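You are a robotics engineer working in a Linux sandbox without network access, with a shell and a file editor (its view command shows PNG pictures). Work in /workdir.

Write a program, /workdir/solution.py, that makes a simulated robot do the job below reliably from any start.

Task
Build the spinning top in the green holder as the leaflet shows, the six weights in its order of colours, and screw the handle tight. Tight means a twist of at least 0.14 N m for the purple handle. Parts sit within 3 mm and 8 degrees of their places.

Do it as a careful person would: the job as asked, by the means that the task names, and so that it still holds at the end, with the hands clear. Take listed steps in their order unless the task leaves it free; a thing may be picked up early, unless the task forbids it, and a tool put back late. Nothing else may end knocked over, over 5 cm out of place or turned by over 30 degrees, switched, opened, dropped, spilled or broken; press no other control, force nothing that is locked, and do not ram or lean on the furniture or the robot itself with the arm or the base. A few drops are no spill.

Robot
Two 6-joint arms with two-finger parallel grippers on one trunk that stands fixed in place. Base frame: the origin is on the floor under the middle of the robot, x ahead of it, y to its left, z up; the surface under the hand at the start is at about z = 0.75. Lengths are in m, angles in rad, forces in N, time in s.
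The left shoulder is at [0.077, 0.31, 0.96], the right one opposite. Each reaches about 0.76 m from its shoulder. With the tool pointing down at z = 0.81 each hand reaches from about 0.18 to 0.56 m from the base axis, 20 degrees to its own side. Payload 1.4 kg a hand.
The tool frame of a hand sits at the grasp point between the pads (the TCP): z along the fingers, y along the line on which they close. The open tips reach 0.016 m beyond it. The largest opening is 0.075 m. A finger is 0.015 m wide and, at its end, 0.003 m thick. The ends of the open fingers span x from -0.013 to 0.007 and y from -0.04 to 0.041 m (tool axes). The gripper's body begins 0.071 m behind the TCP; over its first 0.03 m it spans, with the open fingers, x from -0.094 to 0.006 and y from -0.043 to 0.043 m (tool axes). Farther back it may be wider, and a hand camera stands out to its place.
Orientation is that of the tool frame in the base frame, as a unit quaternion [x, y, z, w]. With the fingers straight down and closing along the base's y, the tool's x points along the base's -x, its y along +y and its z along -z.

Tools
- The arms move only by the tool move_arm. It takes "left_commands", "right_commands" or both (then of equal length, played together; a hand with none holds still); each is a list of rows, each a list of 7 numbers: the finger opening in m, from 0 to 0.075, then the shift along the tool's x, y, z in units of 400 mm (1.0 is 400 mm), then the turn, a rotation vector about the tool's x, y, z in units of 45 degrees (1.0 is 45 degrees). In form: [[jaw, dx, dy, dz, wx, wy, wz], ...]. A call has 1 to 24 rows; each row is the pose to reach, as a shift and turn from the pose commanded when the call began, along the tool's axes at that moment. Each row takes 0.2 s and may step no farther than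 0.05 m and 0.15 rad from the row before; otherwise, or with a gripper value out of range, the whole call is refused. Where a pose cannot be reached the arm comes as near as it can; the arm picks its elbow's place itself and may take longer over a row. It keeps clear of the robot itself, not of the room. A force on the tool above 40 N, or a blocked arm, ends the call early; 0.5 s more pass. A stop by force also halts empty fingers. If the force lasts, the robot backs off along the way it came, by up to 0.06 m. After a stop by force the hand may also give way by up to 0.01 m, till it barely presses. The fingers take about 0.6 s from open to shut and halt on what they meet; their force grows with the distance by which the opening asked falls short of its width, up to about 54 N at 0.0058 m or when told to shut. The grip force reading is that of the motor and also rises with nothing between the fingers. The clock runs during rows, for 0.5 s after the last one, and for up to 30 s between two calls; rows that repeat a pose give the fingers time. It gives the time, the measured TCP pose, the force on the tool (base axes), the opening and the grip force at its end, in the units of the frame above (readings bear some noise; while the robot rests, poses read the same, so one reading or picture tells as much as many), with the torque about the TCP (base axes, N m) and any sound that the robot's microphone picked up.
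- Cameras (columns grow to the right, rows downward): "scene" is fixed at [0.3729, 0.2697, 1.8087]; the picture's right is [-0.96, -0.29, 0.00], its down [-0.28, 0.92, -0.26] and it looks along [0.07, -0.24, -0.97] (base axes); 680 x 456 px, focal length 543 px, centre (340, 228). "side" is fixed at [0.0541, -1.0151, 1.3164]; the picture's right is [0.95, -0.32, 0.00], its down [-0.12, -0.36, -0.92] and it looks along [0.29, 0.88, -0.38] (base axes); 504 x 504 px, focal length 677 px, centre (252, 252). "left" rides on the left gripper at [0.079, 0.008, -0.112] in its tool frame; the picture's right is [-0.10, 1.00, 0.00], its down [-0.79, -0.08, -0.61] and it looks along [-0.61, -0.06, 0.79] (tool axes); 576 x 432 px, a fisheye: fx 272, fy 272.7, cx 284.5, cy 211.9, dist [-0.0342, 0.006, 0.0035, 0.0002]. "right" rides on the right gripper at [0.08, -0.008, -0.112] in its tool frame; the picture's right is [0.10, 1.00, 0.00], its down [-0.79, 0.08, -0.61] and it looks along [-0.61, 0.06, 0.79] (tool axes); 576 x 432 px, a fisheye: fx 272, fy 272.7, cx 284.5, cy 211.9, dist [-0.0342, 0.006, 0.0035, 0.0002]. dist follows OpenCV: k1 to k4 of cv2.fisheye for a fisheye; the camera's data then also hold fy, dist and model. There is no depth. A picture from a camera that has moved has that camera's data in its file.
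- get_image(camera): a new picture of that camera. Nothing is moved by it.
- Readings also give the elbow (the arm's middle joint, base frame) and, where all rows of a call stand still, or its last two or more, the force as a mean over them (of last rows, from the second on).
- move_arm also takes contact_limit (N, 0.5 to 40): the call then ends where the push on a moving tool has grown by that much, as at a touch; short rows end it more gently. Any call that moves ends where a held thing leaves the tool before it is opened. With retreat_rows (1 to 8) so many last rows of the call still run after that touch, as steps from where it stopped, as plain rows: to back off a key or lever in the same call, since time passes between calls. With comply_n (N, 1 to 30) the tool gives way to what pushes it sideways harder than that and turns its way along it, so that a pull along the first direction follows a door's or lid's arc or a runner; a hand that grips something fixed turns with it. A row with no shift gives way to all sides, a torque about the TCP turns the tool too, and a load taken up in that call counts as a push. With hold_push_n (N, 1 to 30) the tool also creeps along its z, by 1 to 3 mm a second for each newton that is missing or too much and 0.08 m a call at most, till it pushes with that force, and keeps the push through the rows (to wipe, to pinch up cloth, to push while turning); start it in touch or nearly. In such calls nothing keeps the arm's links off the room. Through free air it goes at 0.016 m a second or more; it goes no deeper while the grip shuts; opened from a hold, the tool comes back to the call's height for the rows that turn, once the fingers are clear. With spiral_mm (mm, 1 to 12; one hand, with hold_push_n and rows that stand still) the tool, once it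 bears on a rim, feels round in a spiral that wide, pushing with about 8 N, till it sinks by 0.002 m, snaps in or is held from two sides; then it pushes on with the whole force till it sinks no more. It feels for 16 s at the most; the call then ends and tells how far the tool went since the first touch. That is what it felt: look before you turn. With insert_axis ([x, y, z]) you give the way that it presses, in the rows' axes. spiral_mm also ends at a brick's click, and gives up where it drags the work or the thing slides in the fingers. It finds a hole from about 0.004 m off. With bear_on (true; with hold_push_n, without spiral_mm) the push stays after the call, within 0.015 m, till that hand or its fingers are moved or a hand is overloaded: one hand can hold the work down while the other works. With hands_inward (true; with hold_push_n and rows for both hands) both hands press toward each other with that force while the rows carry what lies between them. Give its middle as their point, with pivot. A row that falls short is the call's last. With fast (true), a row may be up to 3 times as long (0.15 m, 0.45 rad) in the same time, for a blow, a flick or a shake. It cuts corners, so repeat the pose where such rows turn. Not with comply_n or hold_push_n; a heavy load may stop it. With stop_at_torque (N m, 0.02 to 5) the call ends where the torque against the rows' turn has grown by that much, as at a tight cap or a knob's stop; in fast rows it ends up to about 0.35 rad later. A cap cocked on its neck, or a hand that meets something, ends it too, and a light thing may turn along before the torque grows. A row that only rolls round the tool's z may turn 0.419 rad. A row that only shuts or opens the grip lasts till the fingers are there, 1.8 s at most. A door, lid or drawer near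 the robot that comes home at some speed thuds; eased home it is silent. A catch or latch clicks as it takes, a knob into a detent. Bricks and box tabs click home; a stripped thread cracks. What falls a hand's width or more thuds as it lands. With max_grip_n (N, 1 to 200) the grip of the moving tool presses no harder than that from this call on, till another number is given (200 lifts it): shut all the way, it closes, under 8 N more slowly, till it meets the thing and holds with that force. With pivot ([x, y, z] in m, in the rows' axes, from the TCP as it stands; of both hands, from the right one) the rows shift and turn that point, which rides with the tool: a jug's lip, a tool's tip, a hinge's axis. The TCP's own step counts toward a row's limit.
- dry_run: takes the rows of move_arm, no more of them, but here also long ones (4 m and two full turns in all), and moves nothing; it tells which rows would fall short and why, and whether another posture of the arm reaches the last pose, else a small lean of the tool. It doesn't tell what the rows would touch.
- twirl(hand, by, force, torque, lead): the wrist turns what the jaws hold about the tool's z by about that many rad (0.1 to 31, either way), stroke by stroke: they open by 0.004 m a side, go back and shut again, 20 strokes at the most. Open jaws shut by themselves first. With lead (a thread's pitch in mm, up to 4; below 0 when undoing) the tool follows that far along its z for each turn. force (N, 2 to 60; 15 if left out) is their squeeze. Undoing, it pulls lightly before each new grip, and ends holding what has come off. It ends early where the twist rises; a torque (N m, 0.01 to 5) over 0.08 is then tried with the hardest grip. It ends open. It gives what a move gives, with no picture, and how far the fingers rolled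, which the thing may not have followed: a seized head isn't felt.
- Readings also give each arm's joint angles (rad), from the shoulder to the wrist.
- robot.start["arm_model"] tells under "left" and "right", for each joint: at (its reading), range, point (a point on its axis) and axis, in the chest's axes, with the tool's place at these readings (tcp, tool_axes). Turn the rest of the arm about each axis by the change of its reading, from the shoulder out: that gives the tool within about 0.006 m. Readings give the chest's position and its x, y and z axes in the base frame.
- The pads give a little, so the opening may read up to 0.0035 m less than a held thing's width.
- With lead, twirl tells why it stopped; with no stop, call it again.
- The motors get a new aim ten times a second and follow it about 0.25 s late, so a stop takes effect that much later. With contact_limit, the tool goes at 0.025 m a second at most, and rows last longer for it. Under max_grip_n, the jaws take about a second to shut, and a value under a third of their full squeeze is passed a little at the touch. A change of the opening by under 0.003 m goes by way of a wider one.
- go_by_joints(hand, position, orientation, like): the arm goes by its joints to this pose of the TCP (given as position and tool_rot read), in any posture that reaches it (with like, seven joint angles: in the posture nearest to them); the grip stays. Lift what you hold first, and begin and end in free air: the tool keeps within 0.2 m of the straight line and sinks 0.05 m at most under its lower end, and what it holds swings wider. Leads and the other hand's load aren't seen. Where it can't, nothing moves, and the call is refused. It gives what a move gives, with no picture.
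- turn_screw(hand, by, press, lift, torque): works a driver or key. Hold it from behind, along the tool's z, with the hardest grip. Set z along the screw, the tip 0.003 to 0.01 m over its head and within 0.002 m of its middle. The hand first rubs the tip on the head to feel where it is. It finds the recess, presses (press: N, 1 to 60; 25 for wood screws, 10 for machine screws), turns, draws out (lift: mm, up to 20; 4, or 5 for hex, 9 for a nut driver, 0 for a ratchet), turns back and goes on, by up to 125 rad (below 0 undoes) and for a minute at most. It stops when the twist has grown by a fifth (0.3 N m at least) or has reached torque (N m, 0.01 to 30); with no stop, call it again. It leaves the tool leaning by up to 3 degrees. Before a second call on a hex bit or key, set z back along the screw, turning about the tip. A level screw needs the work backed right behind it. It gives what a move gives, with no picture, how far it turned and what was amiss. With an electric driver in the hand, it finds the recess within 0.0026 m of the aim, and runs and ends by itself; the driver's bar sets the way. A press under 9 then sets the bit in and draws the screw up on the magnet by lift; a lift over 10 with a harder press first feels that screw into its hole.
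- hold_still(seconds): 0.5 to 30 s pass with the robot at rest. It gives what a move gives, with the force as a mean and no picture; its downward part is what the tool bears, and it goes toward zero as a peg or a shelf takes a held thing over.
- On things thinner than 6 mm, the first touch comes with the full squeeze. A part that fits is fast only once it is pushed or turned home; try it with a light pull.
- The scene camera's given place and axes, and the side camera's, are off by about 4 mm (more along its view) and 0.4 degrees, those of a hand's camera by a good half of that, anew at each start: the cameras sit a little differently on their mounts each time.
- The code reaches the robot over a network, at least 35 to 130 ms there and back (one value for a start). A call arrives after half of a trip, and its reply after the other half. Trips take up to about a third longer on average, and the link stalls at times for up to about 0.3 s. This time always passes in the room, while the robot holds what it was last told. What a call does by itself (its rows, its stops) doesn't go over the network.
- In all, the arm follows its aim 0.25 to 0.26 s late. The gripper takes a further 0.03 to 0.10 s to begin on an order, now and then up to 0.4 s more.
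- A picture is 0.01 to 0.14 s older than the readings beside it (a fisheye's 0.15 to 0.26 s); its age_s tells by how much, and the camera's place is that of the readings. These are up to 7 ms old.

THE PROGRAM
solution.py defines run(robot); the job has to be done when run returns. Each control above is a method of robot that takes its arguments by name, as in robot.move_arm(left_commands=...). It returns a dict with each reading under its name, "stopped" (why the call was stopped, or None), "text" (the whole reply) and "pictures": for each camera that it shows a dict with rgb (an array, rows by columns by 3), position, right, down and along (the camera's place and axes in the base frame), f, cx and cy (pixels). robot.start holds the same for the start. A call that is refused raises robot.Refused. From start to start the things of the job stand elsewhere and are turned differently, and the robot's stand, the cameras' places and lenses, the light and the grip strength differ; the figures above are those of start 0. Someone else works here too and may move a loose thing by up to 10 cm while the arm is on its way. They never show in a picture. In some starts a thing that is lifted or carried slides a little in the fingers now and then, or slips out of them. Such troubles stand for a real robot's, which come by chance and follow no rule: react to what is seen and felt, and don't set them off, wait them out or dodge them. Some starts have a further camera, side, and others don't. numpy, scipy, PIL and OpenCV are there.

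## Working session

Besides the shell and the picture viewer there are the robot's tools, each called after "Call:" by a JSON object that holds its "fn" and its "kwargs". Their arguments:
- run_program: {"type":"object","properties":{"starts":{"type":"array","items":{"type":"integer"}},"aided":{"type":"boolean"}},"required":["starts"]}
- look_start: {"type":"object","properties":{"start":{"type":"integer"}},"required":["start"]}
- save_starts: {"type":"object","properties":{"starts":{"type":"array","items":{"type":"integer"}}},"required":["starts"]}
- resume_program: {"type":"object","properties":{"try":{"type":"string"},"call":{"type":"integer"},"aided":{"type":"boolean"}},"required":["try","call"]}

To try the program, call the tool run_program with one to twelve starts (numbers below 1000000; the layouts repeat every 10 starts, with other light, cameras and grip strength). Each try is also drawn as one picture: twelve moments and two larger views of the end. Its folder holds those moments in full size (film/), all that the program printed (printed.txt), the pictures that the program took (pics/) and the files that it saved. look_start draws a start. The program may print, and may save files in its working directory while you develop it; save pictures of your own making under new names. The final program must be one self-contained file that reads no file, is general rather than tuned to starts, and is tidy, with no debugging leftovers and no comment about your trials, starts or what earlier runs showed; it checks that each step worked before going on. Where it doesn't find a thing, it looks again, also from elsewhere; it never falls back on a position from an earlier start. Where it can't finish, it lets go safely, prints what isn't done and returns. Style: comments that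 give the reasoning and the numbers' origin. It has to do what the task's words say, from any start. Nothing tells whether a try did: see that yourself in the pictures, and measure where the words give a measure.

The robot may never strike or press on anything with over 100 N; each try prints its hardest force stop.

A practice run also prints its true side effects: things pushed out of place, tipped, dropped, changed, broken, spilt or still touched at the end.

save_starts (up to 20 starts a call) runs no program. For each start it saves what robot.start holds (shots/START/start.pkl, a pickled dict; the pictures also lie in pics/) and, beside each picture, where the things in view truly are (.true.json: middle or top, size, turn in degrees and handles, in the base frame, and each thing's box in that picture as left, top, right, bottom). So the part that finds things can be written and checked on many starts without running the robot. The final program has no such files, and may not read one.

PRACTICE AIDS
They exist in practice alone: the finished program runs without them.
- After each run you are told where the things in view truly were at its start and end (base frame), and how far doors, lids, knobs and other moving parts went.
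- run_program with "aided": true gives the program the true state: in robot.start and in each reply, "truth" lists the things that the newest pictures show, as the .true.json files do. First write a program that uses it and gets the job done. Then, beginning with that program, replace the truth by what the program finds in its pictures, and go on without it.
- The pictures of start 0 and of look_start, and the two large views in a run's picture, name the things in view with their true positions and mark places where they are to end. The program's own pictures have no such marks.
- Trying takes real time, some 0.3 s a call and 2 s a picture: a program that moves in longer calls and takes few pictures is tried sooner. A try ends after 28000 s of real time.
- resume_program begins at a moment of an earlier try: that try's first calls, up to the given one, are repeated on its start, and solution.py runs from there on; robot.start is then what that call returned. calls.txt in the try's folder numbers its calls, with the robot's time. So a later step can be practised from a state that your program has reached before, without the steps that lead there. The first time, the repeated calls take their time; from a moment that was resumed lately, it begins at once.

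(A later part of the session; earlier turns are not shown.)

```bash
cd /workdir && cat src/p40*.py
```

```text
# ---------------------------------------------------------------- finding and measuring the parts

# Scores: a part that is there gets 0.4 to 0.8, a place where it is not gets less than 0.2.
SURE, LIKELY = 0.45, 0.27


def in_sight(camera, points, others):
    """Which points the picture shows, with neither the fingers nor one of the other things before them."""
    shown = camera.covers(camera.project(points), 4) & ~camera.behind_fingers(points)
    for other in others:
        if other.T is not None and shown.any():
            back = inv(other.T)
            shown[shown] = ~other.shape.hides(apply(back, points[shown]), apply(back, camera.T[:3, 3]), 0.7 * MM)
    return shown


def outline(shape, T, camera, others):
    """The edge points that a picture should show of a part: positions, pixels, normals and pixel slopes."""
    edges = shape.edges(apply(inv(T), camera.T[:3, 3]))
    edges = edges[in_sight(camera, apply(T, edges[:, :3]), others)]
    points = apply(T, edges[:, :3])
    uv, slopes = camera.slopes(points)
    along = unit(np.einsum("nij,nj->ni", slopes, edges[:, 3:] @ T[:3, :3].T))
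    return points, uv, np.c_[-along[:, 1], along[:, 0]], slopes


def likeness(thing, T, cameras, others, shifts=np.zeros((1, 3))):
    """How well the pictures agree with the thing at T plus each shift: the shares of edges and of colour."""
    edges, colour, counts = np.zeros(len(shifts)), np.zeros(len(shifts)), np.array([10.0, 2.0])
    shifts = shifts.astype(np.float32)
    for camera in cameras:
        _, uv, normal, slopes = outline(thing.shape, T, camera, others)
        every = slice(None, None, 1 + len(uv) // 300)
        uv, (nx, ny), slopes = uv[every], normal[every].T, slopes[every]
        at = (shifts @ slopes.reshape(-1, 3).T).reshape(len(shifts), -1, 2) + uv
        edges += sample(camera.grain, at).reshape(len(shifts), -1) @ np.c_[nx * nx - ny * ny, 2 * nx * ny].ravel()
        body = apply(T, thing.shape.body)
        inner, slopes = camera.slopes(body[in_sight(camera, body, others)])
        at = (shifts @ slopes.reshape(-1, 3).T).reshape(len(shifts), -1, 2) + inner
        colour += sample(camera.colours[thing.colour], at).sum(1)
        counts += len(uv), len(inner)
    return edges / counts[0], colour / counts[1]


def score(thing, T, cameras, others, shifts=np.zeros((1, 3))):
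    edges, colour = likeness(thing, T, cameras, others, shifts)
    return np.maximum(edges, 0) * np.minimum(colour / 0.7, 1)


def search(thing, poses, cameras, others, span, step, axes=np.eye(3)[:2]):
    """The best of the poses, each tried on a grid of shifts along two axes, and its score."""
    steps = np.arange(-round(span / step), round(span / step) + 1) * step
    shifts = np.dstack(np.meshgrid(steps, steps)).reshape(-1, 2) @ axes
    scores = np.array([score(thing, T, cameras, others, shifts) for T in poses])
    which, shift = np.unravel_index(scores.argmax(), scores.shape)
    return shifted(poses[which], shifts[shift]), scores.max()


def fit(members, cameras, others, spread, prior=None, reaches=(3, 2, 1.5, 1.5)):
    """Fits a rigid group of (shape, pose) to the pictures' edges; returns the first member's pose.

    `spread` is the covariance of a nudge of that pose about `prior`, before the pictures are seen.
    """
    T = members[0][1]
    prior = T if prior is None else prior
    offsets = [(shape, inv(T) @ own) for shape, own in members]
    stiffness = np.linalg.inv(spread)
    for reach in reaches:
        H, g = stiffness.copy(), stiffness @ gap(prior, T)
        group = [SimpleNamespace(shape=shape, T=T @ offset) for shape, offset in offsets]
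        for camera in cameras:
            for member in group:
                before = list(others) + [other for other in group if other is not member]
                points, uv, normal, slopes = outline(member.shape, member.T, camera, before)
                miss, trust = nearest_edges(camera, uv, normal, reach)
                across = np.einsum("ni,nij->nj", normal, slopes)
                A = np.c_[across, np.cross(points - T[:3, 3], across)]
                # Neighbouring points err together, so each counts as if it were 1 px off.
                weight = trust / (1 + (miss / (0.45 * reach)) ** 2)
                H, g = H + A.T @ (A * weight[:, None]), g + A.T @ (weight * miss)
        T = nudged(T, np.linalg.solve(H, g))
    return T


def spread_about(T, pivot, shift, turn, axes=np.eye(3)):
    """The covariance of a nudge of T that shifts (mm) along the axes and turns (degrees) about a pivot."""
    shift, turn = np.multiply(shift, MM), np.multiply(turn, DEG)
    modes = np.block([[axes * shift, np.cross(axes.T, T[:3, 3] - pivot).T * turn], [np.zeros((3, 3)), axes * turn]])
    return modes @ modes.T + 1e-12 * np.eye(6)


def nearest_edges(camera, uv, normal, reach):
    """How far along each normal (px) the picture has an edge, and how clear that edge is (0 to 1)."""
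    steps = np.arange(-reach - 1, reach + 1.01, 0.5)
    line = uv[:, None] + steps[:, None] * normal[:, None]
    side = np.c_[normal[:, 1], -normal[:, 0]][:, None]
    profile = sum(sample(camera.contrast, line + k * side) for k in (-1, 0, 1)) / 3
    rise = np.linalg.norm(profile[:, 2:] - profile[:, :-2], axis=2)
    peaks = rise[:, 1:-1] * ((rise[:, 1:-1] >= rise[:, 2:]) & (rise[:, 1:-1] > rise[:, :-2]))
    n, i = np.arange(len(uv)), (peaks * np.exp(-(steps[2:-2] / reach) ** 2)).argmax(1)
    miss = steps[2:-2][i] + 0.5 * np.clip(summit(rise[n, i], rise[n, i + 1], rise[n, i + 2]), -1, 1)
    return miss, np.clip(peaks[n, i] / 3 - 0.4, 0, 1)


def turned_about(T, point, angle):
    return upright(point, angle) @ pose(p=-point) @ T


def best_views(cameras, point, count):
    """The pictures that show a point largest, with those from well above it first."""
    near = point + 12 * MM * np.vstack([np.eye(3), -np.eye(3)])
    shown = [camera for camera in cameras if in_sight(camera, near, []).mean() > 0.6]
    return sorted(shown, key=lambda camera: -detail(camera, point) * unit(camera.T[:3, 3] - point)[2])[:count]


def detail(camera, point):
    """Pixels to a metre at that point."""
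    return camera.f[0] / np.linalg.norm(point - camera.T[:3, 3])


def measure_on_table(thing, T, cameras, others, span, turn):
    """Refines the pose of a thing that rests within `span` and `turn` of T; returns it and its score."""
    shape, centre = thing.shape, apply(T, thing.shape.centre)
    pixel = 1 / np.median([detail(camera, centre) for camera in cameras])
    turns = shape.six_fold or tilt_of(T) > 0.1
    step = min(15 * DEG, 3 * pixel / (0.7 * shape.reach))
    count = round(turn / step) if turns else 0
    poses = [turned_about(T, centre, k * step) for k in range(-count, count + 1)]
    T, _ = search(thing, poses, cameras, others, span, 1.2 * pixel)
    T = fit([(shape, T)], cameras, others, spread_about(T, centre, [3, 3, 0], [0, 0, 5 * turns]))
    return T, score(thing, T, cameras, others)[0]


def candidates(thing, cameras):
    """Places on the table where several pictures agree that the thing may be, best first.

    Things drawn on the leaflet or lying in trays are off the level, so the pictures disagree on them.
    Pale parts hardly differ from the table in colour and are found by their outline.
    """
    shape, step = thing.shape, 2 * MM
    (z, radius), six = shape.pieces[0].walls[0][0][-1], shape.pieces[0].walls[0][1]
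    pale = thing.colour == "pale"
    grid = level_grid(TABLE + (z if pale else 25 * MM if shape in (CONE, HOLDER) else 10 * MM), step)
    votes, voters = 0.0, 0.3
    for camera in cameras:
        uv = camera.project(grid)
        coarse = in_sight(camera, grid[1::3, 1::3].reshape(-1, 3), []).reshape(grid[1::3, 1::3].shape[:2])
        shown = cv2.resize(cv2.erode(coarse.astype(np.float32), None), grid.shape[1::-1])
        shown *= np.clip(unit(camera.T[:3, 3] - grid)[..., 2] - 0.25, 0, 0.4).astype(np.float32) / 0.4
        seen = edge_directions(sample(camera.contrast, uv)) if pale else sample(camera.colours[thing.colour], uv)[..., None]
        votes, voters = votes + seen * shown[..., None], voters + shown[..., None]
    votes = votes / voters
    if pale:
        half, maps = round(radius / step) + 3, []
        around = np.arange(360) * DEG
        for yaw in np.arange(0, 60, 6) * DEG if six else [0]:
            off = wrap(around - yaw, 60 * DEG) * six
            ring = np.round(half + heading(around) * (radius * (0.866 if six else 1) / np.cos(off) / step)[:, None]).astype(int)
            kernel = np.zeros((2 * half + 1, 2 * half + 1, 2), np.float32)
            np.add.at(kernel, (ring[:, 1], ring[:, 0]), heading(2 * (around - off))[:, :2] / 360)
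            maps.append(sum(cv2.filter2D(votes[..., k], -1, kernel[..., k]) for k in (0, 1)))
        votes = cv2.GaussianBlur(np.max(maps, 0), (0, 0), 0.6)
    else:
        votes = cv2.GaussianBlur(votes[..., 0] ** 2, (0, 0), 0.45 * shape.radius / step)
    peaks = (votes == cv2.dilate(votes, np.ones((11, 11)))) & (votes > 0.1)
    return (grid[peaks] * [1, 1, 0] + TABLE * UP)[np.argsort(-votes[peaks])[:6]]


def find(thing, cameras, others):
    """Looks for a thing all over the table; returns its pose and score, or None and 0."""
    found = [(None, 0.0)]
    for place in candidates(thing, cameras):
        taken = [other for other in others if other.T is not None and other.colour != "pale"
                 and other.shape.distance(apply(inv(other.T), place[None] + 8 * MM * UP))[0] < 3 * MM]
        views = best_views(cameras, place + 10 * MM * UP, 4)
        if taken or not views:
            continue
        for rest in thing.shape.rests:
            turn = 180 * DEG if tilt_of(rest) > 0.1 else 30 * DEG
            span = 7 * MM + 0.2 * thing.shape.reach * (thing.colour != "pale")
            found.append(measure_on_table(thing, shifted(rest, place), views, others, span, turn))
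        if max(quality for _, quality in found) > SURE:
            break
    return max(found, key=lambda pair: pair[1])


def measure_in_fingers(thing, T, tool, camera, others):
    """The pose and score of a held thing that was last at T. It may have slid down and swung between the pads."""
    pad, axes = apply(tool, PAD), tool[:3, :3]

    def refined(guess):
        guess = fit([(thing.shape, guess)], [camera], others, spread_about(guess, pad, 0.8, [1, 2, 1], axes))
        return guess, score(thing, guess, [camera], others)[0]

    best, quality = refined(T)
    swings = np.arange(-88, 89, 4) if thing.shape is CONE else np.arange(-30, 31, 6)
    for drops, swings in (([0, 5], [0]), (range(0, 26, 5), swings)):
        poses = [shifted(pose(rotv(swing * DEG * axes[:, 1]), pad) @ shifted(T, -pad), -drop * MM * UP)
                 for drop in drops for swing in swings]
        other, better = refined(refined(search(thing, poses, [camera], others, 4 * MM, 0.7 * MM, camera.T[:3, :2].T)[0])[0])
        if better > quality + 0.04:
            best, quality = other, better
        if quality > 0.36:
            break
    return best, quality


def colour_rings(camera):
    """Each ring of six coloured dots round a purple one that the picture shows, as colours in clockwise order.

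    That is how the leaflet draws the top from above. From any side, opposite dots lie opposite,
    and each dot is the sum of its two neighbours.
    """
    spots = {colour: cv2.connectedComponentsWithStats(camera.colours[colour].astype(np.uint8))[2:]
             for colour in ("purple", "blue", "yellow", "red")}
    spots = {colour: centres[1:][(stats[1:, 4] >= 4) & (stats[1:, 4] < 900)] for colour, (stats, centres) in spots.items()}
    middles = spots.pop("purple")
    names, dots = np.repeat(list(spots), [len(each) for each in spots.values()]), np.vstack(list(spots.values()))
    for middle in middles if len(dots) >= 6 else ():
        six = np.argsort(np.linalg.norm(dots - middle, axis=1))[:6]
        six = six[np.argsort(np.arctan2(*(dots[six] - middle).T[::-1]))]
        ring = dots[six] - middle
        flaw = np.linalg.norm(np.roll(ring, 1, 0) + np.roll(ring, -1, 0) - ring, axis=1).max()
        green = sample(camera.colours["green"], middle + (ring + np.roll(ring, 1, 0)) / 3).mean()
        if flaw < 0.3 * np.linalg.norm(ring, axis=1).min() and green > 0.5 and sorted(names[six]) == sorted(list(spots) * 2):
            yield min(tuple(np.roll(names[six], k).tolist()) for k in range(6))
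```

```bash
cd /workdir && cat src/p50*.py src/p60*.py
```

```text
# ---------------------------------------------------------------- moving an arm

OPEN = 75 * MM


class Trouble(Exception):
    """A step has not worked as it should."""


def paced(way, step, turn):
    """Poses along way(0..1), a row apart, that start and end gently and never step farther than given."""
    shares = np.linspace(0, 1, 21)
    poses = [way(share) for share in shares]
    gaps = np.array([gap(b, a) for a, b in zip(poses, poses[1:])])
    rows = np.r_[0, np.cumsum(np.maximum(np.linalg.norm(gaps[:, :3], axis=1) / step,
                                         np.linalg.norm(gaps[:, 3:], axis=1) / turn) + 1e-6)]
    count = int(rows[-1] + 3)
    speed = np.minimum(np.minimum(np.arange(count), np.arange(count)[::-1]) + 1, 3)
    return [way(share) for share in np.interp(np.cumsum(speed) / speed.sum() * rows[-1], rows, shares)]


class Arm:
    """Moves one arm to true poses of its tool, although commands and readings are off from these."""

    def __init__(self, robot, side):
        start = robot.start
        self.robot, self.side, self.sign = robot, side, 1 if side == "left" else -1
        self.chain = Chain(start["arm_model"][side], start["chest position"], start["chest axes"])
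        self.note(start)
        self.aim, self.jaw = self.read.copy(), OPEN  # What it has last been told.
        self.mount = None                            # The camera's given pose in the tool frame.
        self.extra = np.zeros(6)                     # What the last picture showed beyond the modelled flaws.
        self.resting = True
        self.held, self.hold = None, None            # The thing in the fingers and its pose in the tool frame.

    def note(self, reply):
        reading = {key[len(self.side) + 1:]: value for key, value in reply.items() if key.startswith(self.side + "_")}
        self.read = pose(Rotation.from_quat(reading["tool_rot"]).as_matrix(), reading["position"])
        self.q = np.array(reading["joint angles"])[Chain.USED]
        self.force, self.torque = np.array(reading["force"]), np.array(reading["wrist_torque"])
        self.width, self.squeeze = reading["width"], reading["finger_force"]

    @property
    def tool(self):
        return nudged(self.chain.true_pose(self.q, self.read)[0], self.extra)

    def azimuth(self, point):
        return np.arctan2(*(point - self.chain.point[0])[1::-1])

    def posture(self, goal):
        """Joint readings, with the elbow up, for a true pose of the tool; None if it is out of reach."""
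        return self.chain.solve(goal, np.array([-self.sign * self.azimuth(goal[:3, 3]), 0.6, 1.4, 0.8, np.pi / 2, 0]))

    def play(self, aims, **options):
        """Commands the poses, one to a row; returns why the robot stopped early, or None."""
        for first in range(0, len(aims), 24):
            part = aims[first:first + 24]
            steps = [inv(self.aim) @ aim for aim in part]
            rows = [np.r_[self.jaw, step[:3, 3] / 0.4, logr(step[:3, :3]) / (45 * DEG)].tolist() for step in steps]
            reply = self.robot.move_arm(**{self.side + "_commands": rows}, **options)
            self.note(reply)
            self.resting = False
            if reply["stopped"] or "out of reach" in reply["text"]:
                self.aim = self.read.copy()  # The command now lies where the tool has got to.
                return reply["stopped"] or "the arm fell short of a pose"
            self.aim = part[-1]
        return None

    def drive(self, aims):
        stopped = self.play(aims)
        if stopped:
            raise Trouble(stopped)

    def rest(self):
        """Lets swinging die down: a picture is up to 0.26 s old, and the force reads true only at rest."""
        if not self.resting:
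            self.note(self.robot.hold_still(seconds=0.5))
            self.resting = True

    def grips(self):
        """Whether the fingers stand at the held thing's width; the pads give by up to 3.5 mm."""
        return self.held is not None and -4 * MM < self.width - HANDLING[self.held.shape].width < 1.5 * MM

    def set_jaw(self, opening, **options):
        self.jaw = float(np.clip(opening, 0, OPEN))
        self.play([self.aim] * 2, **options)

    def travel(self, postures):
        """Goes through the postures by the joints, which keeps every pose on the way within reach."""
        lag, aims = gap(self.aim, self.chain.forward(self.q)[0]), []
        for a, b in zip([self.q] + postures, postures):
            aims += paced(lambda share: nudged(self.chain.forward(a + share * (b - a))[0], lag), 40 * MM, 0.13)
        self.extra = np.zeros(6)
        self.drive(aims + aims[-1:])

    def aim_for(self, goal):
        """The command that takes the tool to a true pose not far from where it is."""
        here, there = self.chain.solve(self.tool, self.q), self.chain.solve(goal, self.q)
        if here is None or there is None:
            return nudged(self.aim, gap(goal, self.tool))
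        return nudged(self.aim, gap(self.chain.forward(there)[0], self.chain.forward(here)[0]))

    def ease(self, aim, step=15 * MM):
        start, way = self.aim, gap(aim, self.aim)
        self.drive(paced(lambda share: nudged(start, share * way), step, 0.1))

    def glide(self, goal, step=15 * MM):
        """Goes straight to a true pose."""
        self.ease(self.aim_for(goal), step)

    def shift(self, way, step=15 * MM):
        self.glide(shifted(self.tool, way), step)

    def settle(self, goal, tolerance, point=np.zeros(3)):
        """Edges on till a point of the tool is where the goal has it.

        Every move ends some 0.5 mm off at random, so ever less of what is left gets corrected.
        """
        for gain in (0.7, 0.6, 0.5, 0.4, 0.4):
            turn = gap(goal, self.tool)[3:]
            turn *= np.linalg.norm(turn) > 0.6 * DEG
            miss = apply(goal, point) - apply(self.tool, point)
            dbg("   settle", miss / MM, gap(goal, self.tool)[3:] / DEG, level=2)  #DBG
            if np.linalg.norm(miss * [1, 1, 0.5]) < tolerance and not turn.any():
                return
            miss *= max(gain, 1 - 0.7 * MM / np.linalg.norm(miss))
            self.ease(nudged(self.aim, np.r_[miss - np.cross(turn, self.tool[:3, :3] @ point), turn]))

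    def look(self, survey, loaded=False):
        """A picture from the hand's camera, with its true pose."""
        self.rest()
        camera = Camera(self.robot.get_image(camera=self.side)["pictures"][self.side])
        if self.mount is None:
            self.mount = inv(self.read) @ camera.T
        self.read = camera.T @ inv(self.mount)
        camera.known = survey.add(Shot(camera, self.chain, self.q, self.read, loaded))
        camera.mount, camera.jaw = nudged(self.mount, self.chain.flaw[16:]), self.width
        self.extra = gap(camera.T @ inv(camera.mount), self.chain.true_pose(self.q, self.read)[0])
        dbg("   look", self.side, camera.known, self.extra[:3] / MM, self.extra[3:] / DEG, level=2)  #DBG
        return camera


# ---------------------------------------------------------------- choosing grips and ways

@cache
def hand_balls(jaw):
    """Balls that fill the hand: rows of centre (tool frame), radius and the room that each needs."""
    rows = []
    for z in np.array([15.5, 10, 3, -5, -14, -22, -30, -37, -47, -62]) * MM:
        back, thickness = np.interp(z, FINGER[0], FINGER[1]), np.interp(z, FINGER[0], FINGER[2])
        need = np.interp(z, [-47 * MM, -10 * MM, 10 * MM], [5 * MM, 1.2 * MM, 0.5 * MM])
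        for x in np.linspace(back, 7 * MM, 3 + int(-back / (12 * MM))):
            rows += [(x, side * (jaw / 2 + out), z, 0, need) for side in (1, -1) for out in (0, thickness)]
    body = [(x, y, -86, 15, 6) for x in (-79, -56, -32, -9) for y in (-28, 0, 28)]
    body += [(-44, 0, z, 34, 6) for z in (-115, -145, -175)]
    body += [(x, 0, -120, 9, 6) for x in (0, 15, 30, 45, 60)] + [(88, 0, -124, 22, 7)]  # The camera on its stalk.
    return np.vstack([rows, np.array(body) * MM])


def arm_balls(chain, q):
    """The same for the forearm and the wrist, in the base frame."""
    _, points, _ = chain.forward(q)
    centres = np.vstack([np.linspace(points[2], points[3], 8), points[4]])
    return np.c_[centres, np.tile([45 * MM, 10 * MM], (len(centres), 1))]


def placed(T, balls):
    return np.c_[apply(T, balls[:, :3]), balls[:, 3:]]


def room(balls, things, least_need=0.0):
    """The least distance of a ball from the table, the robot's beam and the things, over what it needs."""
    p, radius, need = balls[:, :3], balls[:, 3], np.maximum(balls[:, 4], least_need)
    free = np.minimum(p[:, 2] - TABLE, np.maximum(p[:, 0] - 0.135, p[:, 2] - 0.91))
    for thing in things:
        if thing.T is not None:
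            own = apply(inv(thing.T), p)
            near = np.linalg.norm(own - thing.shape.middle, axis=1) < thing.shape.reach + radius + 3 * need + 2 * MM
            if near.any():
                free[near] = np.minimum(free[near], thing.shape.distance(own[near]))
    return min(((free - radius) / need).min(), 3.0)


class Clutter:
    """The trays on the table, from the dark areas in a picture from above. They count as 50 mm high."""

    STEP = 4 * MM

    def __init__(self, camera, things):
        self.T, self.shape, self.middle, self.reach, self.skin = np.eye(4), self, np.zeros(3), np.inf, np.zeros((1, 3))
        self.grid = level_grid(TABLE, self.STEP)
        dark = np.linalg.norm(self.grid[..., :2], axis=2) > 0.32  # Nearer, it is the robot's foot on the floor.
        for z in (20 * MM, 50 * MM):
            uv = camera.project(self.grid + z * UP)
            dark &= camera.covers(uv) & (sample(camera.colours["dark"], uv) > 0.5)
        for thing in things:
            if thing.T is not None:
                dark &= np.linalg.norm((self.grid - thing.centre)[..., :2], axis=2) > thing.shape.reach + 5 * MM
        dark = cv2.morphologyEx(dark.astype(np.uint8), cv2.MORPH_CLOSE, np.ones((5, 5)))
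        _, labels, stats, _ = cv2.connectedComponentsWithStats(dark)
        dark[stats[labels, 4] * self.STEP ** 2 < 0.06 ** 2] = 0  # Small ones are the parts' shadows.
        self.away = np.minimum(cv2.distanceTransform(1 - dark, cv2.DIST_L2, 3), 1000) * np.float32(self.STEP)

    def distance(self, points):
        return np.maximum(sample(self.away, (points - self.grid[0, 0])[:, :2] / self.STEP), points[:, 2] - TABLE - 50 * MM)


def load_room(shape, T, things):
    """The same for a carried part. Both ways round, since a thin rod can pass between the points of a disc."""
    least = room(np.c_[apply(T, shape.skin), np.tile([0, 5 * MM], (len(shape.skin), 1))], things)
    for thing in things:
        if thing.T is not None and np.linalg.norm(apply(T, shape.middle) - apply(thing.T, thing.shape.middle)) < (
                shape.reach + thing.shape.reach + 15 * MM):
            least = min(least, shape.distance(apply(inv(T) @ thing.T, thing.shape.skin)).min() / (5 * MM))
    return least


def raised(arm, T, rise, pull=0.0):
    """The posture `rise` above a pose, drawn toward the shoulder by `pull`, or more if the reach demands."""
    for pull in np.arange(pull, 0.2, 0.015):
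        q = arm.posture(shifted(T, rise * UP - pull * heading(arm.azimuth(T[:3, 3]))))
        if q is not None:
            return q
    return None


def room_at(arm, q, things):
    """The room that a travelling arm has in a posture. Its load may slide down in the fingers on the way."""
    T = arm.chain.true_pose(q)[0]
    hand = hand_balls(round(max(arm.jaw, arm.width), 3))
    least = room(np.vstack([placed(T, hand), arm_balls(arm.chain, q)]), things, 6 * MM)
    for slide in (0, 10 * MM) if arm.held else ():
        least = min(least, load_room(arm.held.shape, shifted(T @ arm.hold, -slide * UP), things))
    return least


def route(arm, goal, things):
    """Postures that lead to the posture `goal` over or round the things, with the least detour."""
    if goal is None:
        raise Trouble("a pose is out of reach")
    tight = [(q, room_at(arm, q, things) - 0.3) for q in (arm.q, goal)]

    def apart(a, b):  # Roughly in steps of 10 mm at the hand.
        return np.abs((b - a) * [1, 1, 1, 0.5, 0.4, 0.3]).max() / 0.025

    def lack_along(postures, too_much):
        """The most room that is lacking on the way. Near a tight end, less room will do."""
        on_way = np.vstack([np.linspace(a, b, 2 + int(apart(a, b))) for a, b in zip([arm.q] + postures, postures)])
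        lack = 0.0
        for q in np.random.default_rng(0).permutation(on_way):
            lack = max(lack, min(2.6, *(there + 0.2 * apart(q, end) for end, there in tight)) - room_at(arm, q, things))
            if lack > too_much:
                break
        return lack

    def above(q, rise, pull=0.0):
        return raised(arm, arm.chain.true_pose(q)[0], rise, pull) if rise else q

    rises = (0, 0.03, 0.07, 0.12, 0.18)
    starts, ends = ({rise: above(q, rise) for rise in rises} for q in (arm.q, goal))
    best, least = None, 2.2
    for first, last, *arch in sorted(((a, b, *arch) for a in rises for b in rises
                                      for arch in ((0, 0), (0.04, 0), (0.1, 0), (0.04, 0.12))), key=sum):
        if starts[first] is None or ends[last] is None:
            continue
        middle = above((starts[first] + ends[last]) / 2, *arch)
        way = [q for q, rise in ((starts[first], first), (middle, arch[0]), (ends[last], last)) if rise and q is not None]
        lack = lack_along(way + [goal], least - 0.1)
        if lack <= least - 0.1:
            best, least = way + [goal], lack
        if least <= 0.1:
            break
    dbg("   route", first, last, arch, "lack %.1f" % least, level=2 if least <= 0.1 else 1)  #DBG
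    if best is None:
        raise Trouble("there is no free way for the arm")
    return best


class Handling:
    """How a kind of part is gripped and fitted, in mm from its foot.

    The pads meet it at `grip`, where it is `width` wide. Its foot ends up at `seat` on the part that
    carries it, starts to engage `entry` above that, and is let go `short` above it.
    """

    def __init__(self, grip, width, seat, entry, short, play):
        self.grip, self.width, self.seat, self.entry, self.short, self.play = np.array([grip, width, seat, entry, short, play]) * MM


HANDLING = {CONE: Handling(grip=141, width=7, seat=6, entry=46, short=0, play=3),
            RING: Handling(grip=18.5, width=58, seat=83, entry=72.5, short=9, play=2),
            ROTOR: Handling(grip=24, width=24, seat=92.7, entry=62.8, short=0.5, play=0.8),
            WEIGHT: Handling(grip=20, width=22, seat=9, entry=8, short=0.5, play=1.4),
            COVER: Handling(grip=15, width=24, seat=125.7, entry=29.8, short=0.5, play=0.9),
            HANDLE: Handling(grip=13.5, width=26.2, seat=141.7, entry=13.8, short=8, play=0.8)}
HOVER = 70 * MM  # From this height over a grip the hand clears all that is loose on the table.


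def grips(thing, azimuth):
    """Poses of the tool in the thing's frame with which the fingers close level on it, and their leans."""
    if tilt_of(thing.T) > 0.3:
        rolls = np.arctan2(thing.T[2, 1], thing.T[2, 0]) + np.array([0, np.pi])
    elif thing.shape is RING:  # With a corner on the tool's x, two flats face the pads.
        rolls = np.arange(6) * 60 * DEG
    else:
        rolls = azimuth - yaw_of(thing.T) + np.arange(-100, 101, 20) * DEG
    for roll in rolls:
        for lean in np.array([0, 10, 17, 24, 30, 35, 40, 45, 50, 55, 60]) * DEG:
            R = tool_axes(roll, lean)
            yield pose(R, HANDLING[thing.shape].grip * UP - R @ PAD), lean


def twist_of(arm, T):
    """How far the hand is turned away from the arm's own heading."""
    return wrap(np.arctan2(-T[0, 1], T[1, 1]) - arm.azimuth(T[:3, 3]))


def strain(arm, T, jaw, things, least_need=0.0):
    """A cost for working at this pose: it grows near the end of the reach and near things."""
    least = room(placed(T, hand_balls(jaw)), things, least_need)
    q = arm.posture(T) if least > 0.3 else None
    if q is None:
        return np.inf
    least = min(least, room(arm_balls(arm.chain, q), things))
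    spare = np.minimum(q - arm.chain.range[:, 0], arm.chain.range[:, 1] - q)
    return (3 - least) ** 2 + 20 * (least < 1) + 25 * max(0.9 - q[2], 0) ** 2 + 100 * (np.maximum(0.2 - spare, 0) ** 2).sum()


def best_seat(arm, thing, grip, seat, things, limit=np.inf):
    """The seat's turn, of those that look alike, at which the part is best fitted with this grip, and the cost."""
    how = HANDLING[thing.shape]
    if thing.shape.six_fold:
        seats = [seat @ upright([0, 0, 0], k * 60 * DEG) for k in range(6)]
    else:
        seats = [seat @ upright([0, 0, 0], turn * DEG - twist_of(arm, seat @ grip)) for turn in range(-60, 61, 20)]
    best = None
    for cost, option in sorted((((twist_of(arm, s @ grip) / (40 * DEG)) ** 2, s) for s in seats), key=lambda pair: pair[0]):
        for rise in (how.short, how.entry + 10 * MM):
            if cost < limit:
                cost += strain(arm, shifted(option @ grip, rise * UP), how.width + 8 * MM, things) / 2
        if cost < limit:
            best, limit = option, cost
    return best, limit


def plan(arms, thing, seat, things, limit=60.0):
    """The arm and grip with which a thing is best taken from the table and brought to its seat."""
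    how, others = HANDLING[thing.shape], [other for other in things if other is not thing]
    jaw = min(how.width + 16 * MM, OPEN)
    # A lean of some 20 degrees reaches far and still lets the camera look down on the work.
    options = [(((lean - 22 * DEG) / (18 * DEG)) ** 2 + (twist_of(arm, thing.T @ grip) / (60 * DEG)) ** 2 + 0.3 * i, arm, grip)
               for i, arm in enumerate(arms) for grip, lean in grips(thing, arm.azimuth(thing.centre))]
    best = None, None
    for cost, arm, grip in sorted(options, key=lambda option: option[0]):
        if cost >= limit or abs(twist_of(arm, thing.T @ grip)) > 125 * DEG:
            continue
        if room(placed(thing.T @ grip, hand_balls(jaw)), [thing]) < 1:
            continue
        cost += strain(arm, thing.T @ grip, jaw, others, 1 * MM)
        over = raised(arm, thing.T @ grip, HOVER) if cost < limit else None
        if over is not None:
            way = arm.chain.true_pose(over)[0][:3, 3] - (thing.T @ grip)[:3, 3]
            least = min(room(placed(shifted(thing.T @ grip, share * way), hand_balls(jaw)), others, 1 * MM) for share in (0.3, 0.6, 1, 1.5))
            cost += (3 - least) ** 2 + 20 * (least < 1) + 100 * (least < 0.3)
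            turned, more = best_seat(arm, thing, grip, seat, others, limit - cost)
            if turned is not None:
                best, limit = (arm, grip), cost + more
    return *best, limit
```

```bash
cd /workdir && cat src/p70*.py
```

```text
# ---------------------------------------------------------------- the job

# Where a hand looks from: x, y (to its own side), z, its twist and its lean in degrees. The first
# poses differ in every joint, so that the arm's flaws can be told apart; the others look farther afield.
SURVEY = [(0.36, 0.16, 0.96, 0, 0), (0.40, 0.08, 0.93, -15, -4), (0.52, 0.20, 0.92, 20, 17),
          (0.56, 0.06, 0.90, -10, 30), (0.40, 0.00, 0.90, 70, 8), (0.38, 0.20, 0.89, -70, -18)]
ELSEWHERE = [(0.28, 0.12, 0.93, 0, -15), (0.42, 0.32, 0.95, 0, 5), (0.60, 0.22, 0.94, -30, 30), (0.47, -0.06, 0.94, 20, 28)]
# Where a part is tried next if it has not gone in, in mm along and across the camera's view.
# A single picture is least sure along its view.
HOPS = np.array([(0, 0), (0, 0), (1.5, 0), (-1.5, 0), (0, 1.5), (0, -1.5), (3, 0), (-3, 0)]) * MM
TIGHT = 0.3  # N m as read: the 0.14 asked, and the 0.1 or less that friction adds, with some to spare.


class Job:
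    def __init__(self, robot):
        self.robot = robot
        self.arms = [Arm(robot, "left"), Arm(robot, "right")]
        self.survey = Survey([arm.chain for arm in self.arms])
        self.holder, self.rotor = Thing("green holder", HOLDER, "green"), Thing("green rotor", ROTOR, "green")
        self.cone, self.handle = Thing("orange cone", CONE, "orange"), Thing("purple handle", HANDLE, "purple")
        self.ring, self.cover = Thing("white ring", RING, "pale"), Thing("clear cover", COVER, "pale")
        self.weights = [Thing(colour + " weight", WEIGHT, colour) for colour in ("blue", "yellow", "red") * 2]
        self.things = [self.holder, self.rotor, self.cone, self.handle, *self.weights, self.ring, self.cover]
        self.clutter = []
        self.out = None  # The arm that is over the table.
        self.tight = False

    @property
    def parts(self):
        """In the leaflet's order."""
        return [self.cone, self.ring, self.rotor, *self.weights, self.cover, self.handle]

    def besides(self, *things):
        return [thing for thing in self.things if thing not in things]

    def obstacles(self, thing):
        return self.besides(thing) + self.clutter

    def seat(self, thing):
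        """Where a part belongs, going by the parts under it as last seen."""
        carrier, aside = self.holder if thing is self.cone else self.cone, 0
        if thing in self.weights:
            carrier, aside = self.rotor, CUPS[self.weights.index(thing)] * MM
        base = carrier.T if carrier.built_in or carrier is self.holder else self.seat(carrier)
        return base @ pose(p=aside + HANDLING[thing.shape].seat * UP)

    # ------------------------------------------------------------ getting about

    def park(self, arm):
        """Folds an arm up beside the work, out of the other's way and of the scene camera's."""
        arm.travel(route(arm, np.array([-0.6, 0.0, 1.75, 1.2, np.pi / 2, 0]), self.obstacles(arm.held)))
        self.out = None

    def go(self, arm, posture):
        if self.out not in (None, arm):
            self.park(self.out)
        self.out = arm
        arm.travel(route(arm, posture, self.obstacles(arm.held)))

    def look_from(self, arm, place, twist, lean):
        """A picture with the tool at that place, or as much higher as the things demand."""
        T = pose(tool_axes(arm.azimuth(place) + twist * DEG * arm.sign, lean * DEG), place)
        postures = (raised(arm, T, rise) for rise in np.arange(0, 0.2, 0.02))
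        self.go(arm, next((q for q in postures if q is not None and room_at(arm, q, self.obstacles(None)) > 2.9), None))
        return arm.look(self.survey)

    # ------------------------------------------------------------ looking

    def look_around(self, poses):
        views = [self.look_from(arm, np.array([x, y * arm.sign, z]), twist, lean)
                 for arm in sorted(self.arms, key=lambda arm: arm is not self.out) for x, y, z, twist, lean in poses]
        self.park(self.out)
        views.append(Camera(self.robot.get_image(camera="scene")["pictures"]["scene"]))
        self.survey.add(Shot(views[-1]))
        return views

    def find_things(self):
        """Finds all that is loose, and looks again from elsewhere if something is missing; returns the pictures."""
        views = []
        for poses in (SURVEY, ELSEWHERE):
            views += self.look_around(poses)
            loose = [thing for thing in self.things if not thing.built_in and (thing.T is None or thing is not self.holder)]
            for thing in loose:
                thing.T = None
            for thing in loose:
                T, quality = find(thing, views, self.besides(thing))
                thing.T = T if quality > LIKELY else None
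                dbg("found", thing.name, "%.2f" % quality, versus(thing), level=1 if quality < 0.5 else 2)  #DBG
            if all(thing.T is not None for thing in loose):
                break
        if not self.clutter:
            self.clutter = [Clutter(views[-1], self.things)]
        return views

    def read_leaflet(self, views):
        """Sorts the weights as the leaflet's view from above has them."""
        rings = [ring for view in views for ring in colour_rings(view)]
        if not rings:
            rings = [ring for view in self.look_around(ELSEWHERE) for ring in colour_rings(view)]
        dbg("leaflet", len(rings), set(rings))  #DBG
        if not rings:
            raise Trouble("the leaflet's order of colours cannot be read")
        left = list(self.weights)
        self.weights = [left.pop([weight.colour for weight in left].index(colour)) for colour in max(rings, key=rings.count)]

    def check_on_table(self, thing, camera, span):
        """Measures a loose thing anew. Someone may have moved it, and then the plan no longer holds."""
        others = self.besides(thing)
        T, quality = measure_on_table(thing, thing.T, [camera], others, span, 8 * DEG)
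        dbg("  on table %.2f" % quality, (T - thing.T)[:2, 3] / MM, camera.known, level=1 if quality < SURE else 2)  #DBG
        if quality < SURE:
            elsewhere, better = find(thing, [camera], others)
            if better > max(quality + 0.1, SURE) or quality < LIKELY:
                thing.T = elsewhere if better > SURE else None
                raise Trouble(f"the {thing.name} is not where it was")
        thing.T = T

    def check_neighbours(self, thing, camera):
        for other in self.besides(thing, self.holder):
            if other.built_in or other.T is None or np.linalg.norm(other.centre - thing.centre) > 0.15:
                continue
            rest = self.besides(other)
            if (in_sight(camera, apply(other.T, other.shape.skin), rest).mean() > 0.9
                    and search(other, [other.T], [camera], rest, 6 * MM, 1 * MM)[1] < 0.12):
                self.check_on_table(other, camera, 10 * MM)

    def measure_load(self, arm, camera):
        thing = arm.held
        T, quality = measure_in_fingers(thing, arm.tool @ arm.hold, arm.tool, camera, self.besides(thing))
        change = mmdeg(gap(inv(arm.tool) @ T, arm.hold))  #DBG
        thing.T, arm.hold = T, inv(arm.tool) @ T
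        dbg("  in hand %.2f" % quality, change, versus(thing), camera.known, level=1 if quality < 0.36 or np.abs(change).max() > 3 or camera.known < 5 else 2)  #DBG
        if not arm.grips() or quality < 0.15:
            raise Trouble(f"the {thing.name} is not in the fingers as it was")

    def measure_top(self, cameras):
        """Measures anew what is built so far: the cone rocks in its socket, and the rotor on the cone."""
        built = [thing for thing in self.parts if thing.built_in]
        groups = [(built, [0.5, 0.5, 0.3], [0.5, 0.5, 1.5])] if built else [([self.holder], [0.7, 0.7, 0], [0, 0, 1.5])]
        if self.rotor.built_in and not self.cover.built_in:
            groups.append((built[2:], [0.3, 0.3, 0.1], [0.3, 0.3, 1.5]))
        for group, shift, turn in groups:
            T = group[0].T
            spread = spread_about(T, apply(T, 30 * MM * UP), shift, turn)
            change = fit([(thing.shape, thing.T) for thing in group], cameras, self.besides(*group), spread, reaches=(4, 3, 2, 1.5)) @ inv(T)
            for thing in group:
                thing.T = change @ thing.T
            dbg("  top", mmdeg(gap(group[0].T, T)), versus(group[0]), level=2)  #DBG

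    def seated(self, thing, T, cameras):
        """Whether the pictures show the thing at T, to within its play; if so, it counts as built in."""
        others = self.besides(thing)
        seen = fit([(thing.shape, T)], cameras, others, spread_about(T, apply(T, thing.shape.centre), [0.8, 0.8, 0.4], [1, 1, 3]), reaches=(4, 3, 2, 1.5))
        quality, off = score(thing, seen, cameras, others)[0], gap(seen, T)
        thing.built_in = quality > 0.2 and np.linalg.norm(off[:3]) < 3 * MM and np.linalg.norm(off[3:]) < 8 * DEG
        thing.T = seen if thing.built_in else None
        dbg("SEATED" if thing.built_in else "NOT SEATED", thing.name, "%.2f" % quality, mmdeg(off), versus(thing))  #DBG
        return thing.built_in

    def look_at_top(self):
        """Pictures of what is built, from both arms' sides."""
        views, axis = [], self.holder.T[:3, 3]
        for arm in sorted(self.arms, key=lambda arm: arm is not self.out):
            arm.jaw = OPEN
            views.append(self.look_from(arm, axis + 0.19 * UP - 0.06 * heading(arm.azimuth(axis)), 0, 32))
        self.measure_top(views)
        return views

    def find_again(self, thing):
        """Looks for a part that has gone astray: it may just as well have fallen into its place."""
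        views, T = self.look_at_top(), self.seat(thing)
        if thing.shape.six_fold:
            T = search(thing, [T @ upright([0, 0, 0], turn * DEG) for turn in (-6, -3, 0, 3, 6)], views, self.besides(thing), 0, MM)[0]
        if not self.seated(thing, T @ pose(p=HANDLING[HANDLE].short * UP) if thing is self.handle else T, views):
            self.find_things()
        if thing.T is None:
            raise Trouble(f"the {thing.name} is nowhere to be seen")

    # ------------------------------------------------------------ taking and placing

    def take(self, arm, thing, grip):
        arm.jaw = min(HANDLING[thing.shape].width + 16 * MM, OPEN)
        self.go(arm, raised(arm, thing.T @ grip, HOVER))
        camera = arm.look(self.survey)
        self.check_on_table(thing, camera, 10 * MM)
        self.check_neighbours(thing, camera)
        for rise in (24 * MM, 0):  # At 24 mm the tips are still just over the part.
            arm.glide(shifted(thing.T @ grip, rise * UP))
            self.check_on_table(thing, arm.look(self.survey), 4 * MM)
        arm.settle(thing.T @ grip, 1 * MM, PAD)
        arm.set_jaw(0, max_grip_n=200)
        arm.held, arm.hold = thing, inv(arm.tool) @ thing.T
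        if not arm.grips():
            raise Trouble(f"the fingers have not got the {thing.name}")
        arm.shift(30 * MM * UP)
        self.measure_load(arm, arm.look(self.survey))

    def let_go(self, arm):
        if arm.held:
            arm.set_jaw(HANDLING[arm.held.shape].width + 9 * MM)
        arm.held = None

    @staticmethod
    def lower(arm, seat, height):
        """Lowers the load along the seat's axis to that height over it; returns whether it got there.

        The arm gives by 0.7 mm for each newton, so 4 mm of lag means that the part bears on something.
        """
        def over():
            return (inv(seat) @ arm.tool @ arm.hold)[2, 3] - height

        level = over()
        while level > 0:
            step = min(level, 14 * MM)
            arm.shift(-step * seat[:3, 2], 6 * MM)
            level -= step
            dbg("   lower lag %.1f" % ((over() - level) / MM), arm.force, level=2)  #DBG
            if over() - level > 4 * MM:
                return False
        return True

    def fit_in(self, arm):
        thing = arm.held
        how = HANDLING[thing.shape]
        turned = best_seat(arm, thing, inv(arm.hold), self.seat(thing), self.besides(thing))[0]
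        if turned is None:
            raise Trouble(f"the {thing.name} cannot be fitted as it is held")
        turn = inv(self.seat(thing)) @ turned

        def goal(rise, aside=0):
            return shifted(self.seat(thing) @ turn @ pose(p=rise * UP) @ inv(arm.hold), aside)

        def measure():
            camera = arm.look(self.survey)
            self.measure_load(arm, camera)
            self.measure_top([camera])

        self.go(arm, raised(arm, goal(how.entry), 25 * MM))
        measure()
        arm.glide(goal(how.entry + 5 * MM))
        for along, across in HOPS:
            measure()
            aside = along * np.cross(arm.tool[:3, 1], UP) + across * arm.tool[:3, 1]
            arm.settle(goal(how.entry + 3 * MM, aside), 0.7 * how.play, arm.hold[:3, 3])
            above = arm.aim
            if self.lower(arm, self.seat(thing), how.entry - 7 * MM) and self.lower(arm, self.seat(thing), how.short):
                break
            dbg("  BLOCKED", thing.name, (inv(self.seat(thing)) @ arm.tool @ arm.hold)[:3, 3] / MM, arm.force)  #DBG
            arm.ease(above)
        else:
            raise Trouble(f"the {thing.name} does not go in")
        T = self.seat(thing) @ turn
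        if thing is self.handle:  # It slides on as far as the thread, which takes it with a light push and a first turn.
            arm.shift(-2 * MM * UP)
            self.turn_handle(arm, -25 * DEG)
            T = T @ pose(p=how.short * UP)
        self.let_go(arm)
        thing.T = T
        views = [arm.look(self.survey)]
        arm.shift(min(how.entry + 25 * MM, 70 * MM) * UP)
        if not self.seated(thing, T, views + [arm.look(self.survey)]):
            raise Trouble(f"the {thing.name} is not seen in its place")

    def free_spots(self, thing):
        """Clear places on the table, well away from the holder, the best first."""
        radius = thing.shape.reach
        spots = level_grid(TABLE, 15 * MM).reshape(-1, 3)
        # Between specks that were seen often there is surely table.
        hull = cv2.convexHull(self.survey.places[self.survey.sightings > 2, :2].astype(np.float32))
        free = np.array([cv2.pointPolygonTest(hull, (x, y), True) + 15 * MM for x, y, _ in spots])
        for other in self.obstacles(thing):
            if other.T is not None:
                free = np.minimum(free, other.distance(spots) if other in self.clutter else
                                  np.linalg.norm((spots - apply(other.T, other.shape.middle))[:, :2], axis=1) - other.shape.reach)
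        free = np.minimum(free, np.linalg.norm(spots - self.holder.T[:3, 3], axis=1) - 0.11) - radius
        reach = np.min([np.abs(np.linalg.norm((spots - arm.chain.point[0])[:, :2], axis=1) - 0.4) for arm in self.arms], 0)
        cost = np.linalg.norm(spots - thing.centre, axis=1) + reach - 3 * np.minimum(free, 45 * MM)
        return [upright(spots[i]) for i in np.argsort(cost) if free[i] > 20 * MM][:60:6]

    def put_down(self, arm, spots):
        thing = arm.held
        for spot in spots:
            spot = best_seat(arm, thing, inv(arm.hold), spot, self.obstacles(thing))[0]
            if spot is not None:
                break
        else:
            raise Trouble(f"there is no place to put the {thing.name} down")
        self.go(arm, raised(arm, spot @ inv(arm.hold), 30 * MM))
        self.measure_load(arm, arm.look(self.survey))
        arm.glide(shifted(spot @ inv(arm.hold), 8 * MM * UP))
        self.lower(arm, spot, -0.5 * MM)
        self.let_go(arm)
        thing.T = spot
        arm.shift(HOVER * UP)
        self.check_on_table(thing, arm.look(self.survey), 10 * MM)

    def by_turns(self):
        return sorted(self.arms, key=lambda arm: arm is not self.out)

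    def ease_of(self, thing):
        """The cost of taking a part when its turn comes, with all before it built in."""
        earlier = self.parts[:self.parts.index(thing)]
        then = [SimpleNamespace(shape=part.shape, T=self.seat(part)) for part in earlier] + self.besides(*earlier)
        return plan(self.arms, thing, self.seat(thing), then + self.clutter, 8)[2]

    def set_aside(self, thing):
        """Moves a part to where the hand can still get at it once the top has grown."""
        now = thing.T
        for spot in self.free_spots(thing):
            thing.T = spot
            good = self.ease_of(thing) < 5
            thing.T = now
            arm, grip, _ = plan(self.by_turns(), thing, spot, self.obstacles(None)) if good else (None, None, None)
            if arm:
                dbg("ASIDE", thing.name, now[:2, 3] / MM, spot[:2, 3] / MM)  #DBG
                self.take(arm, thing, grip)
                return self.put_down(arm, [spot])

    def make_room(self, thing):
        if thing.T is None:
            self.find_things()
        if thing.T is not None and np.linalg.norm((thing.centre - self.holder.centre)[:2]) < 0.16 and self.ease_of(thing) >= 8:
            self.set_aside(thing)

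    def add(self, thing):
        if not (self.out and self.out.held):
            if thing.T is None:
                self.find_again(thing)
            if thing.built_in:
                return
            arm, grip, cost = plan(self.by_turns(), thing, self.seat(thing), self.obstacles(None))
            if arm is None and thing is not self.cone:
                self.set_aside(thing)
                arm, grip, cost = plan(self.by_turns(), thing, self.seat(thing), self.things)
            if arm is None:
                raise Trouble(f"no hand can take the {thing.name} to its place")
            dbg(" plan", thing.name, arm.side, "cost %.1f lean %.0f twist %.0f" % (cost, np.arccos(-grip[2, 2]) / DEG, twist_of(arm, thing.T @ grip) / DEG), level=1 if cost > 5 else 2)  #DBG
            self.take(arm, thing, grip)
        self.fit_in(self.out)

    # ------------------------------------------------------------ screwing

    def turn_handle(self, arm, angle, step=0.13, **options):
        """Swings the leaning hand about the rod; with its fingers straight down it would not reach this far."""
        T, axis = arm.tool, self.seat(self.handle)[:3, 3]
        sink = 1.25 * MM * angle / (2 * np.pi) * UP  # The thread's pitch, as seen from the handle's sinking.
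        return arm.play(paced(lambda share: arm.aim_for(shifted(turned_about(T, axis, share * angle), share * sink)), 30 * MM, step), **options)

    def handle_grip(self, arm, twist, lean):
        R = tool_axes(arm.azimuth(self.handle.T[:3, 3]) + twist, lean)
        return pose(R, apply(self.handle.T, HANDLING[HANDLE].grip * UP) - R @ PAD)

    def widest_stroke(self):
        """The arm and lean that can turn the handle farthest, and half of that turn."""
        for half in np.array([65, 55, 45, 35, 25]) * DEG:
            for arm in self.by_turns():
                for lean in np.array([26, 32, 38, 20, 45]) * DEG:
                    if all(strain(arm, self.handle_grip(arm, twist, lean), 35 * MM, self.besides(self.handle)) < 4 for twist in (half, -half, 0)):
                        return arm, lean, half
        raise Trouble("no hand can turn the handle")

    def twist_on(self, arm):
        """The torque about the rod with which the handle resists being turned clockwise."""
        arm.rest()
        return (arm.torque + np.cross(arm.tool[:3, 3] - self.handle.T[:3, 3], arm.force))[2]

    def measure_handle(self, camera):
        """Measures the handle on the rod; returns the gap between it and the cover."""
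        handle, others = self.handle, self.besides(self.handle)
        self.measure_top([camera])
        seat = self.seat(handle)
        T, _ = search(handle, [seat @ pose(p=gap * MM * UP) for gap in np.arange(0, 10, 0.7)], [camera], others, 1 * MM, 0.5 * MM, np.outer([1, 0], camera.T[:3, 0]))
        handle.T = fit([(HANDLE, T)], [camera], others, spread_about(T, T[:3, 3], [0.3, 0.3, 2], 1))
        quality = score(handle, handle.T, [camera], others)[0]
        if quality < LIKELY:
            handle.T, handle.built_in = None, False
            raise Trouble("the handle is not on the rod")
        return (inv(seat) @ handle.T)[2, 3]

    def screw(self):
        if not self.handle.built_in:
            self.add(self.handle)
        arm, lean, half = self.widest_stroke()
        arm.jaw = HANDLING[HANDLE].width + 12 * MM
        self.go(arm, raised(arm, self.handle_grip(arm, half, lean), 0.06))
        self.measure_handle(arm.look(self.survey))
        arm.glide(self.handle_grip(arm, half, lean))
        for _ in range(int(9 * np.pi / half)):  # The thread has some six turns.
            space = self.measure_handle(arm.look(self.survey))
            arm.settle(self.handle_grip(arm, half, lean), 0.9 * MM, PAD)
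            # At 25 N the fingers slip round the handle before they can do the thread any harm.
            arm.set_jaw(0, max_grip_n=25)
            start = twist_of(arm, arm.tool)
            stopped = self.turn_handle(arm, -2 * half, **({"stop_at_torque": 0.2} if space < 3.5 * MM else {}))
            twist = self.twist_on(arm)
            dbg("  stroke gap %.1f twist %.2f" % (space / MM, twist), arm.force, bool(stopped), handle_truth(), level=1 if space < 2.5 * MM else 2)  #DBG
            if space < 3.5 * MM and (stopped or twist > 0.14):
                self.tight = self.tighten(arm, 2 * half + 10 * DEG - (start - twist_of(arm, arm.tool)))
            arm.set_jaw(HANDLING[HANDLE].width + 12 * MM)
            if self.tight:
                arm.glide(self.handle_grip(arm, twist_of(arm, arm.tool), lean))
                return arm.shift(0.06 * UP - 0.02 * heading(arm.azimuth(self.handle.centre) + twist_of(arm, arm.tool)))
            self.turn_handle(arm, half - twist_of(arm, arm.tool))
        raise Trouble("the handle does not get tight")

    def tighten(self, arm, turn_left):
        """With the full grip, turns on by small steps till the twist holds at rest; returns whether it did."""
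        arm.set_jaw(0, max_grip_n=200)
        held = 0
        while held < 2 and turn_left > 0:
            twist = self.twist_on(arm)
            dbg("   tighten %.2f" % twist, arm.force)  #DBG
            held = held + 1 if twist > TIGHT else 0
            step = np.clip((TIGHT + 0.05 - twist) * 20, 0.5, 6) * DEG
            self.turn_handle(arm, -step)
            turn_left -= step
        return held == 2

    # ------------------------------------------------------------ the whole

    def back_off(self):
        """After trouble: frees the hand of what it no longer holds well, and lifts it clear."""
        arm = self.out
        if arm is None:
            return
        arm.rest()
        if arm.held and not arm.grips():
            arm.held.T = None
            self.let_go(arm)
        elif not arm.held and arm.jaw < arm.width:
            arm.set_jaw(arm.width + 12 * MM)
        rise = max(TABLE + 0.1 - arm.tool[2, 3], 30 * MM)
        clear = raised(arm, arm.tool, rise)
        if clear is not None:
            arm.travel([clear])

    def persist(self, step, *arguments):
        """Tries a step again after trouble, five times in all."""
        for attempt in range(5):
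            try:
                if attempt:
                    self.back_off()
                return step(*arguments)
            except Trouble as trouble:
                print(f"Trouble: {trouble}.")
                dbg("TROUBLE", trouble)  #DBG
                last = trouble
        raise last

    def build(self):
        if self.holder.T is None:
            self.park(self.arms[1])
            self.read_leaflet(self.find_things())
            checkpoint(self, "surveyed")  #DBG
        for thing in self.parts[1:]:
            if not self.cone.built_in:
                self.persist(self.make_room, thing)
        for thing in self.parts:
            if not thing.built_in:
                checkpoint(self, thing.name)  #DBG
                self.persist(self.add, thing)
        checkpoint(self, "screw")  #DBG
        self.persist(self.screw)
        self.park(self.out)


def run(robot):
    Job(robot).build()
```

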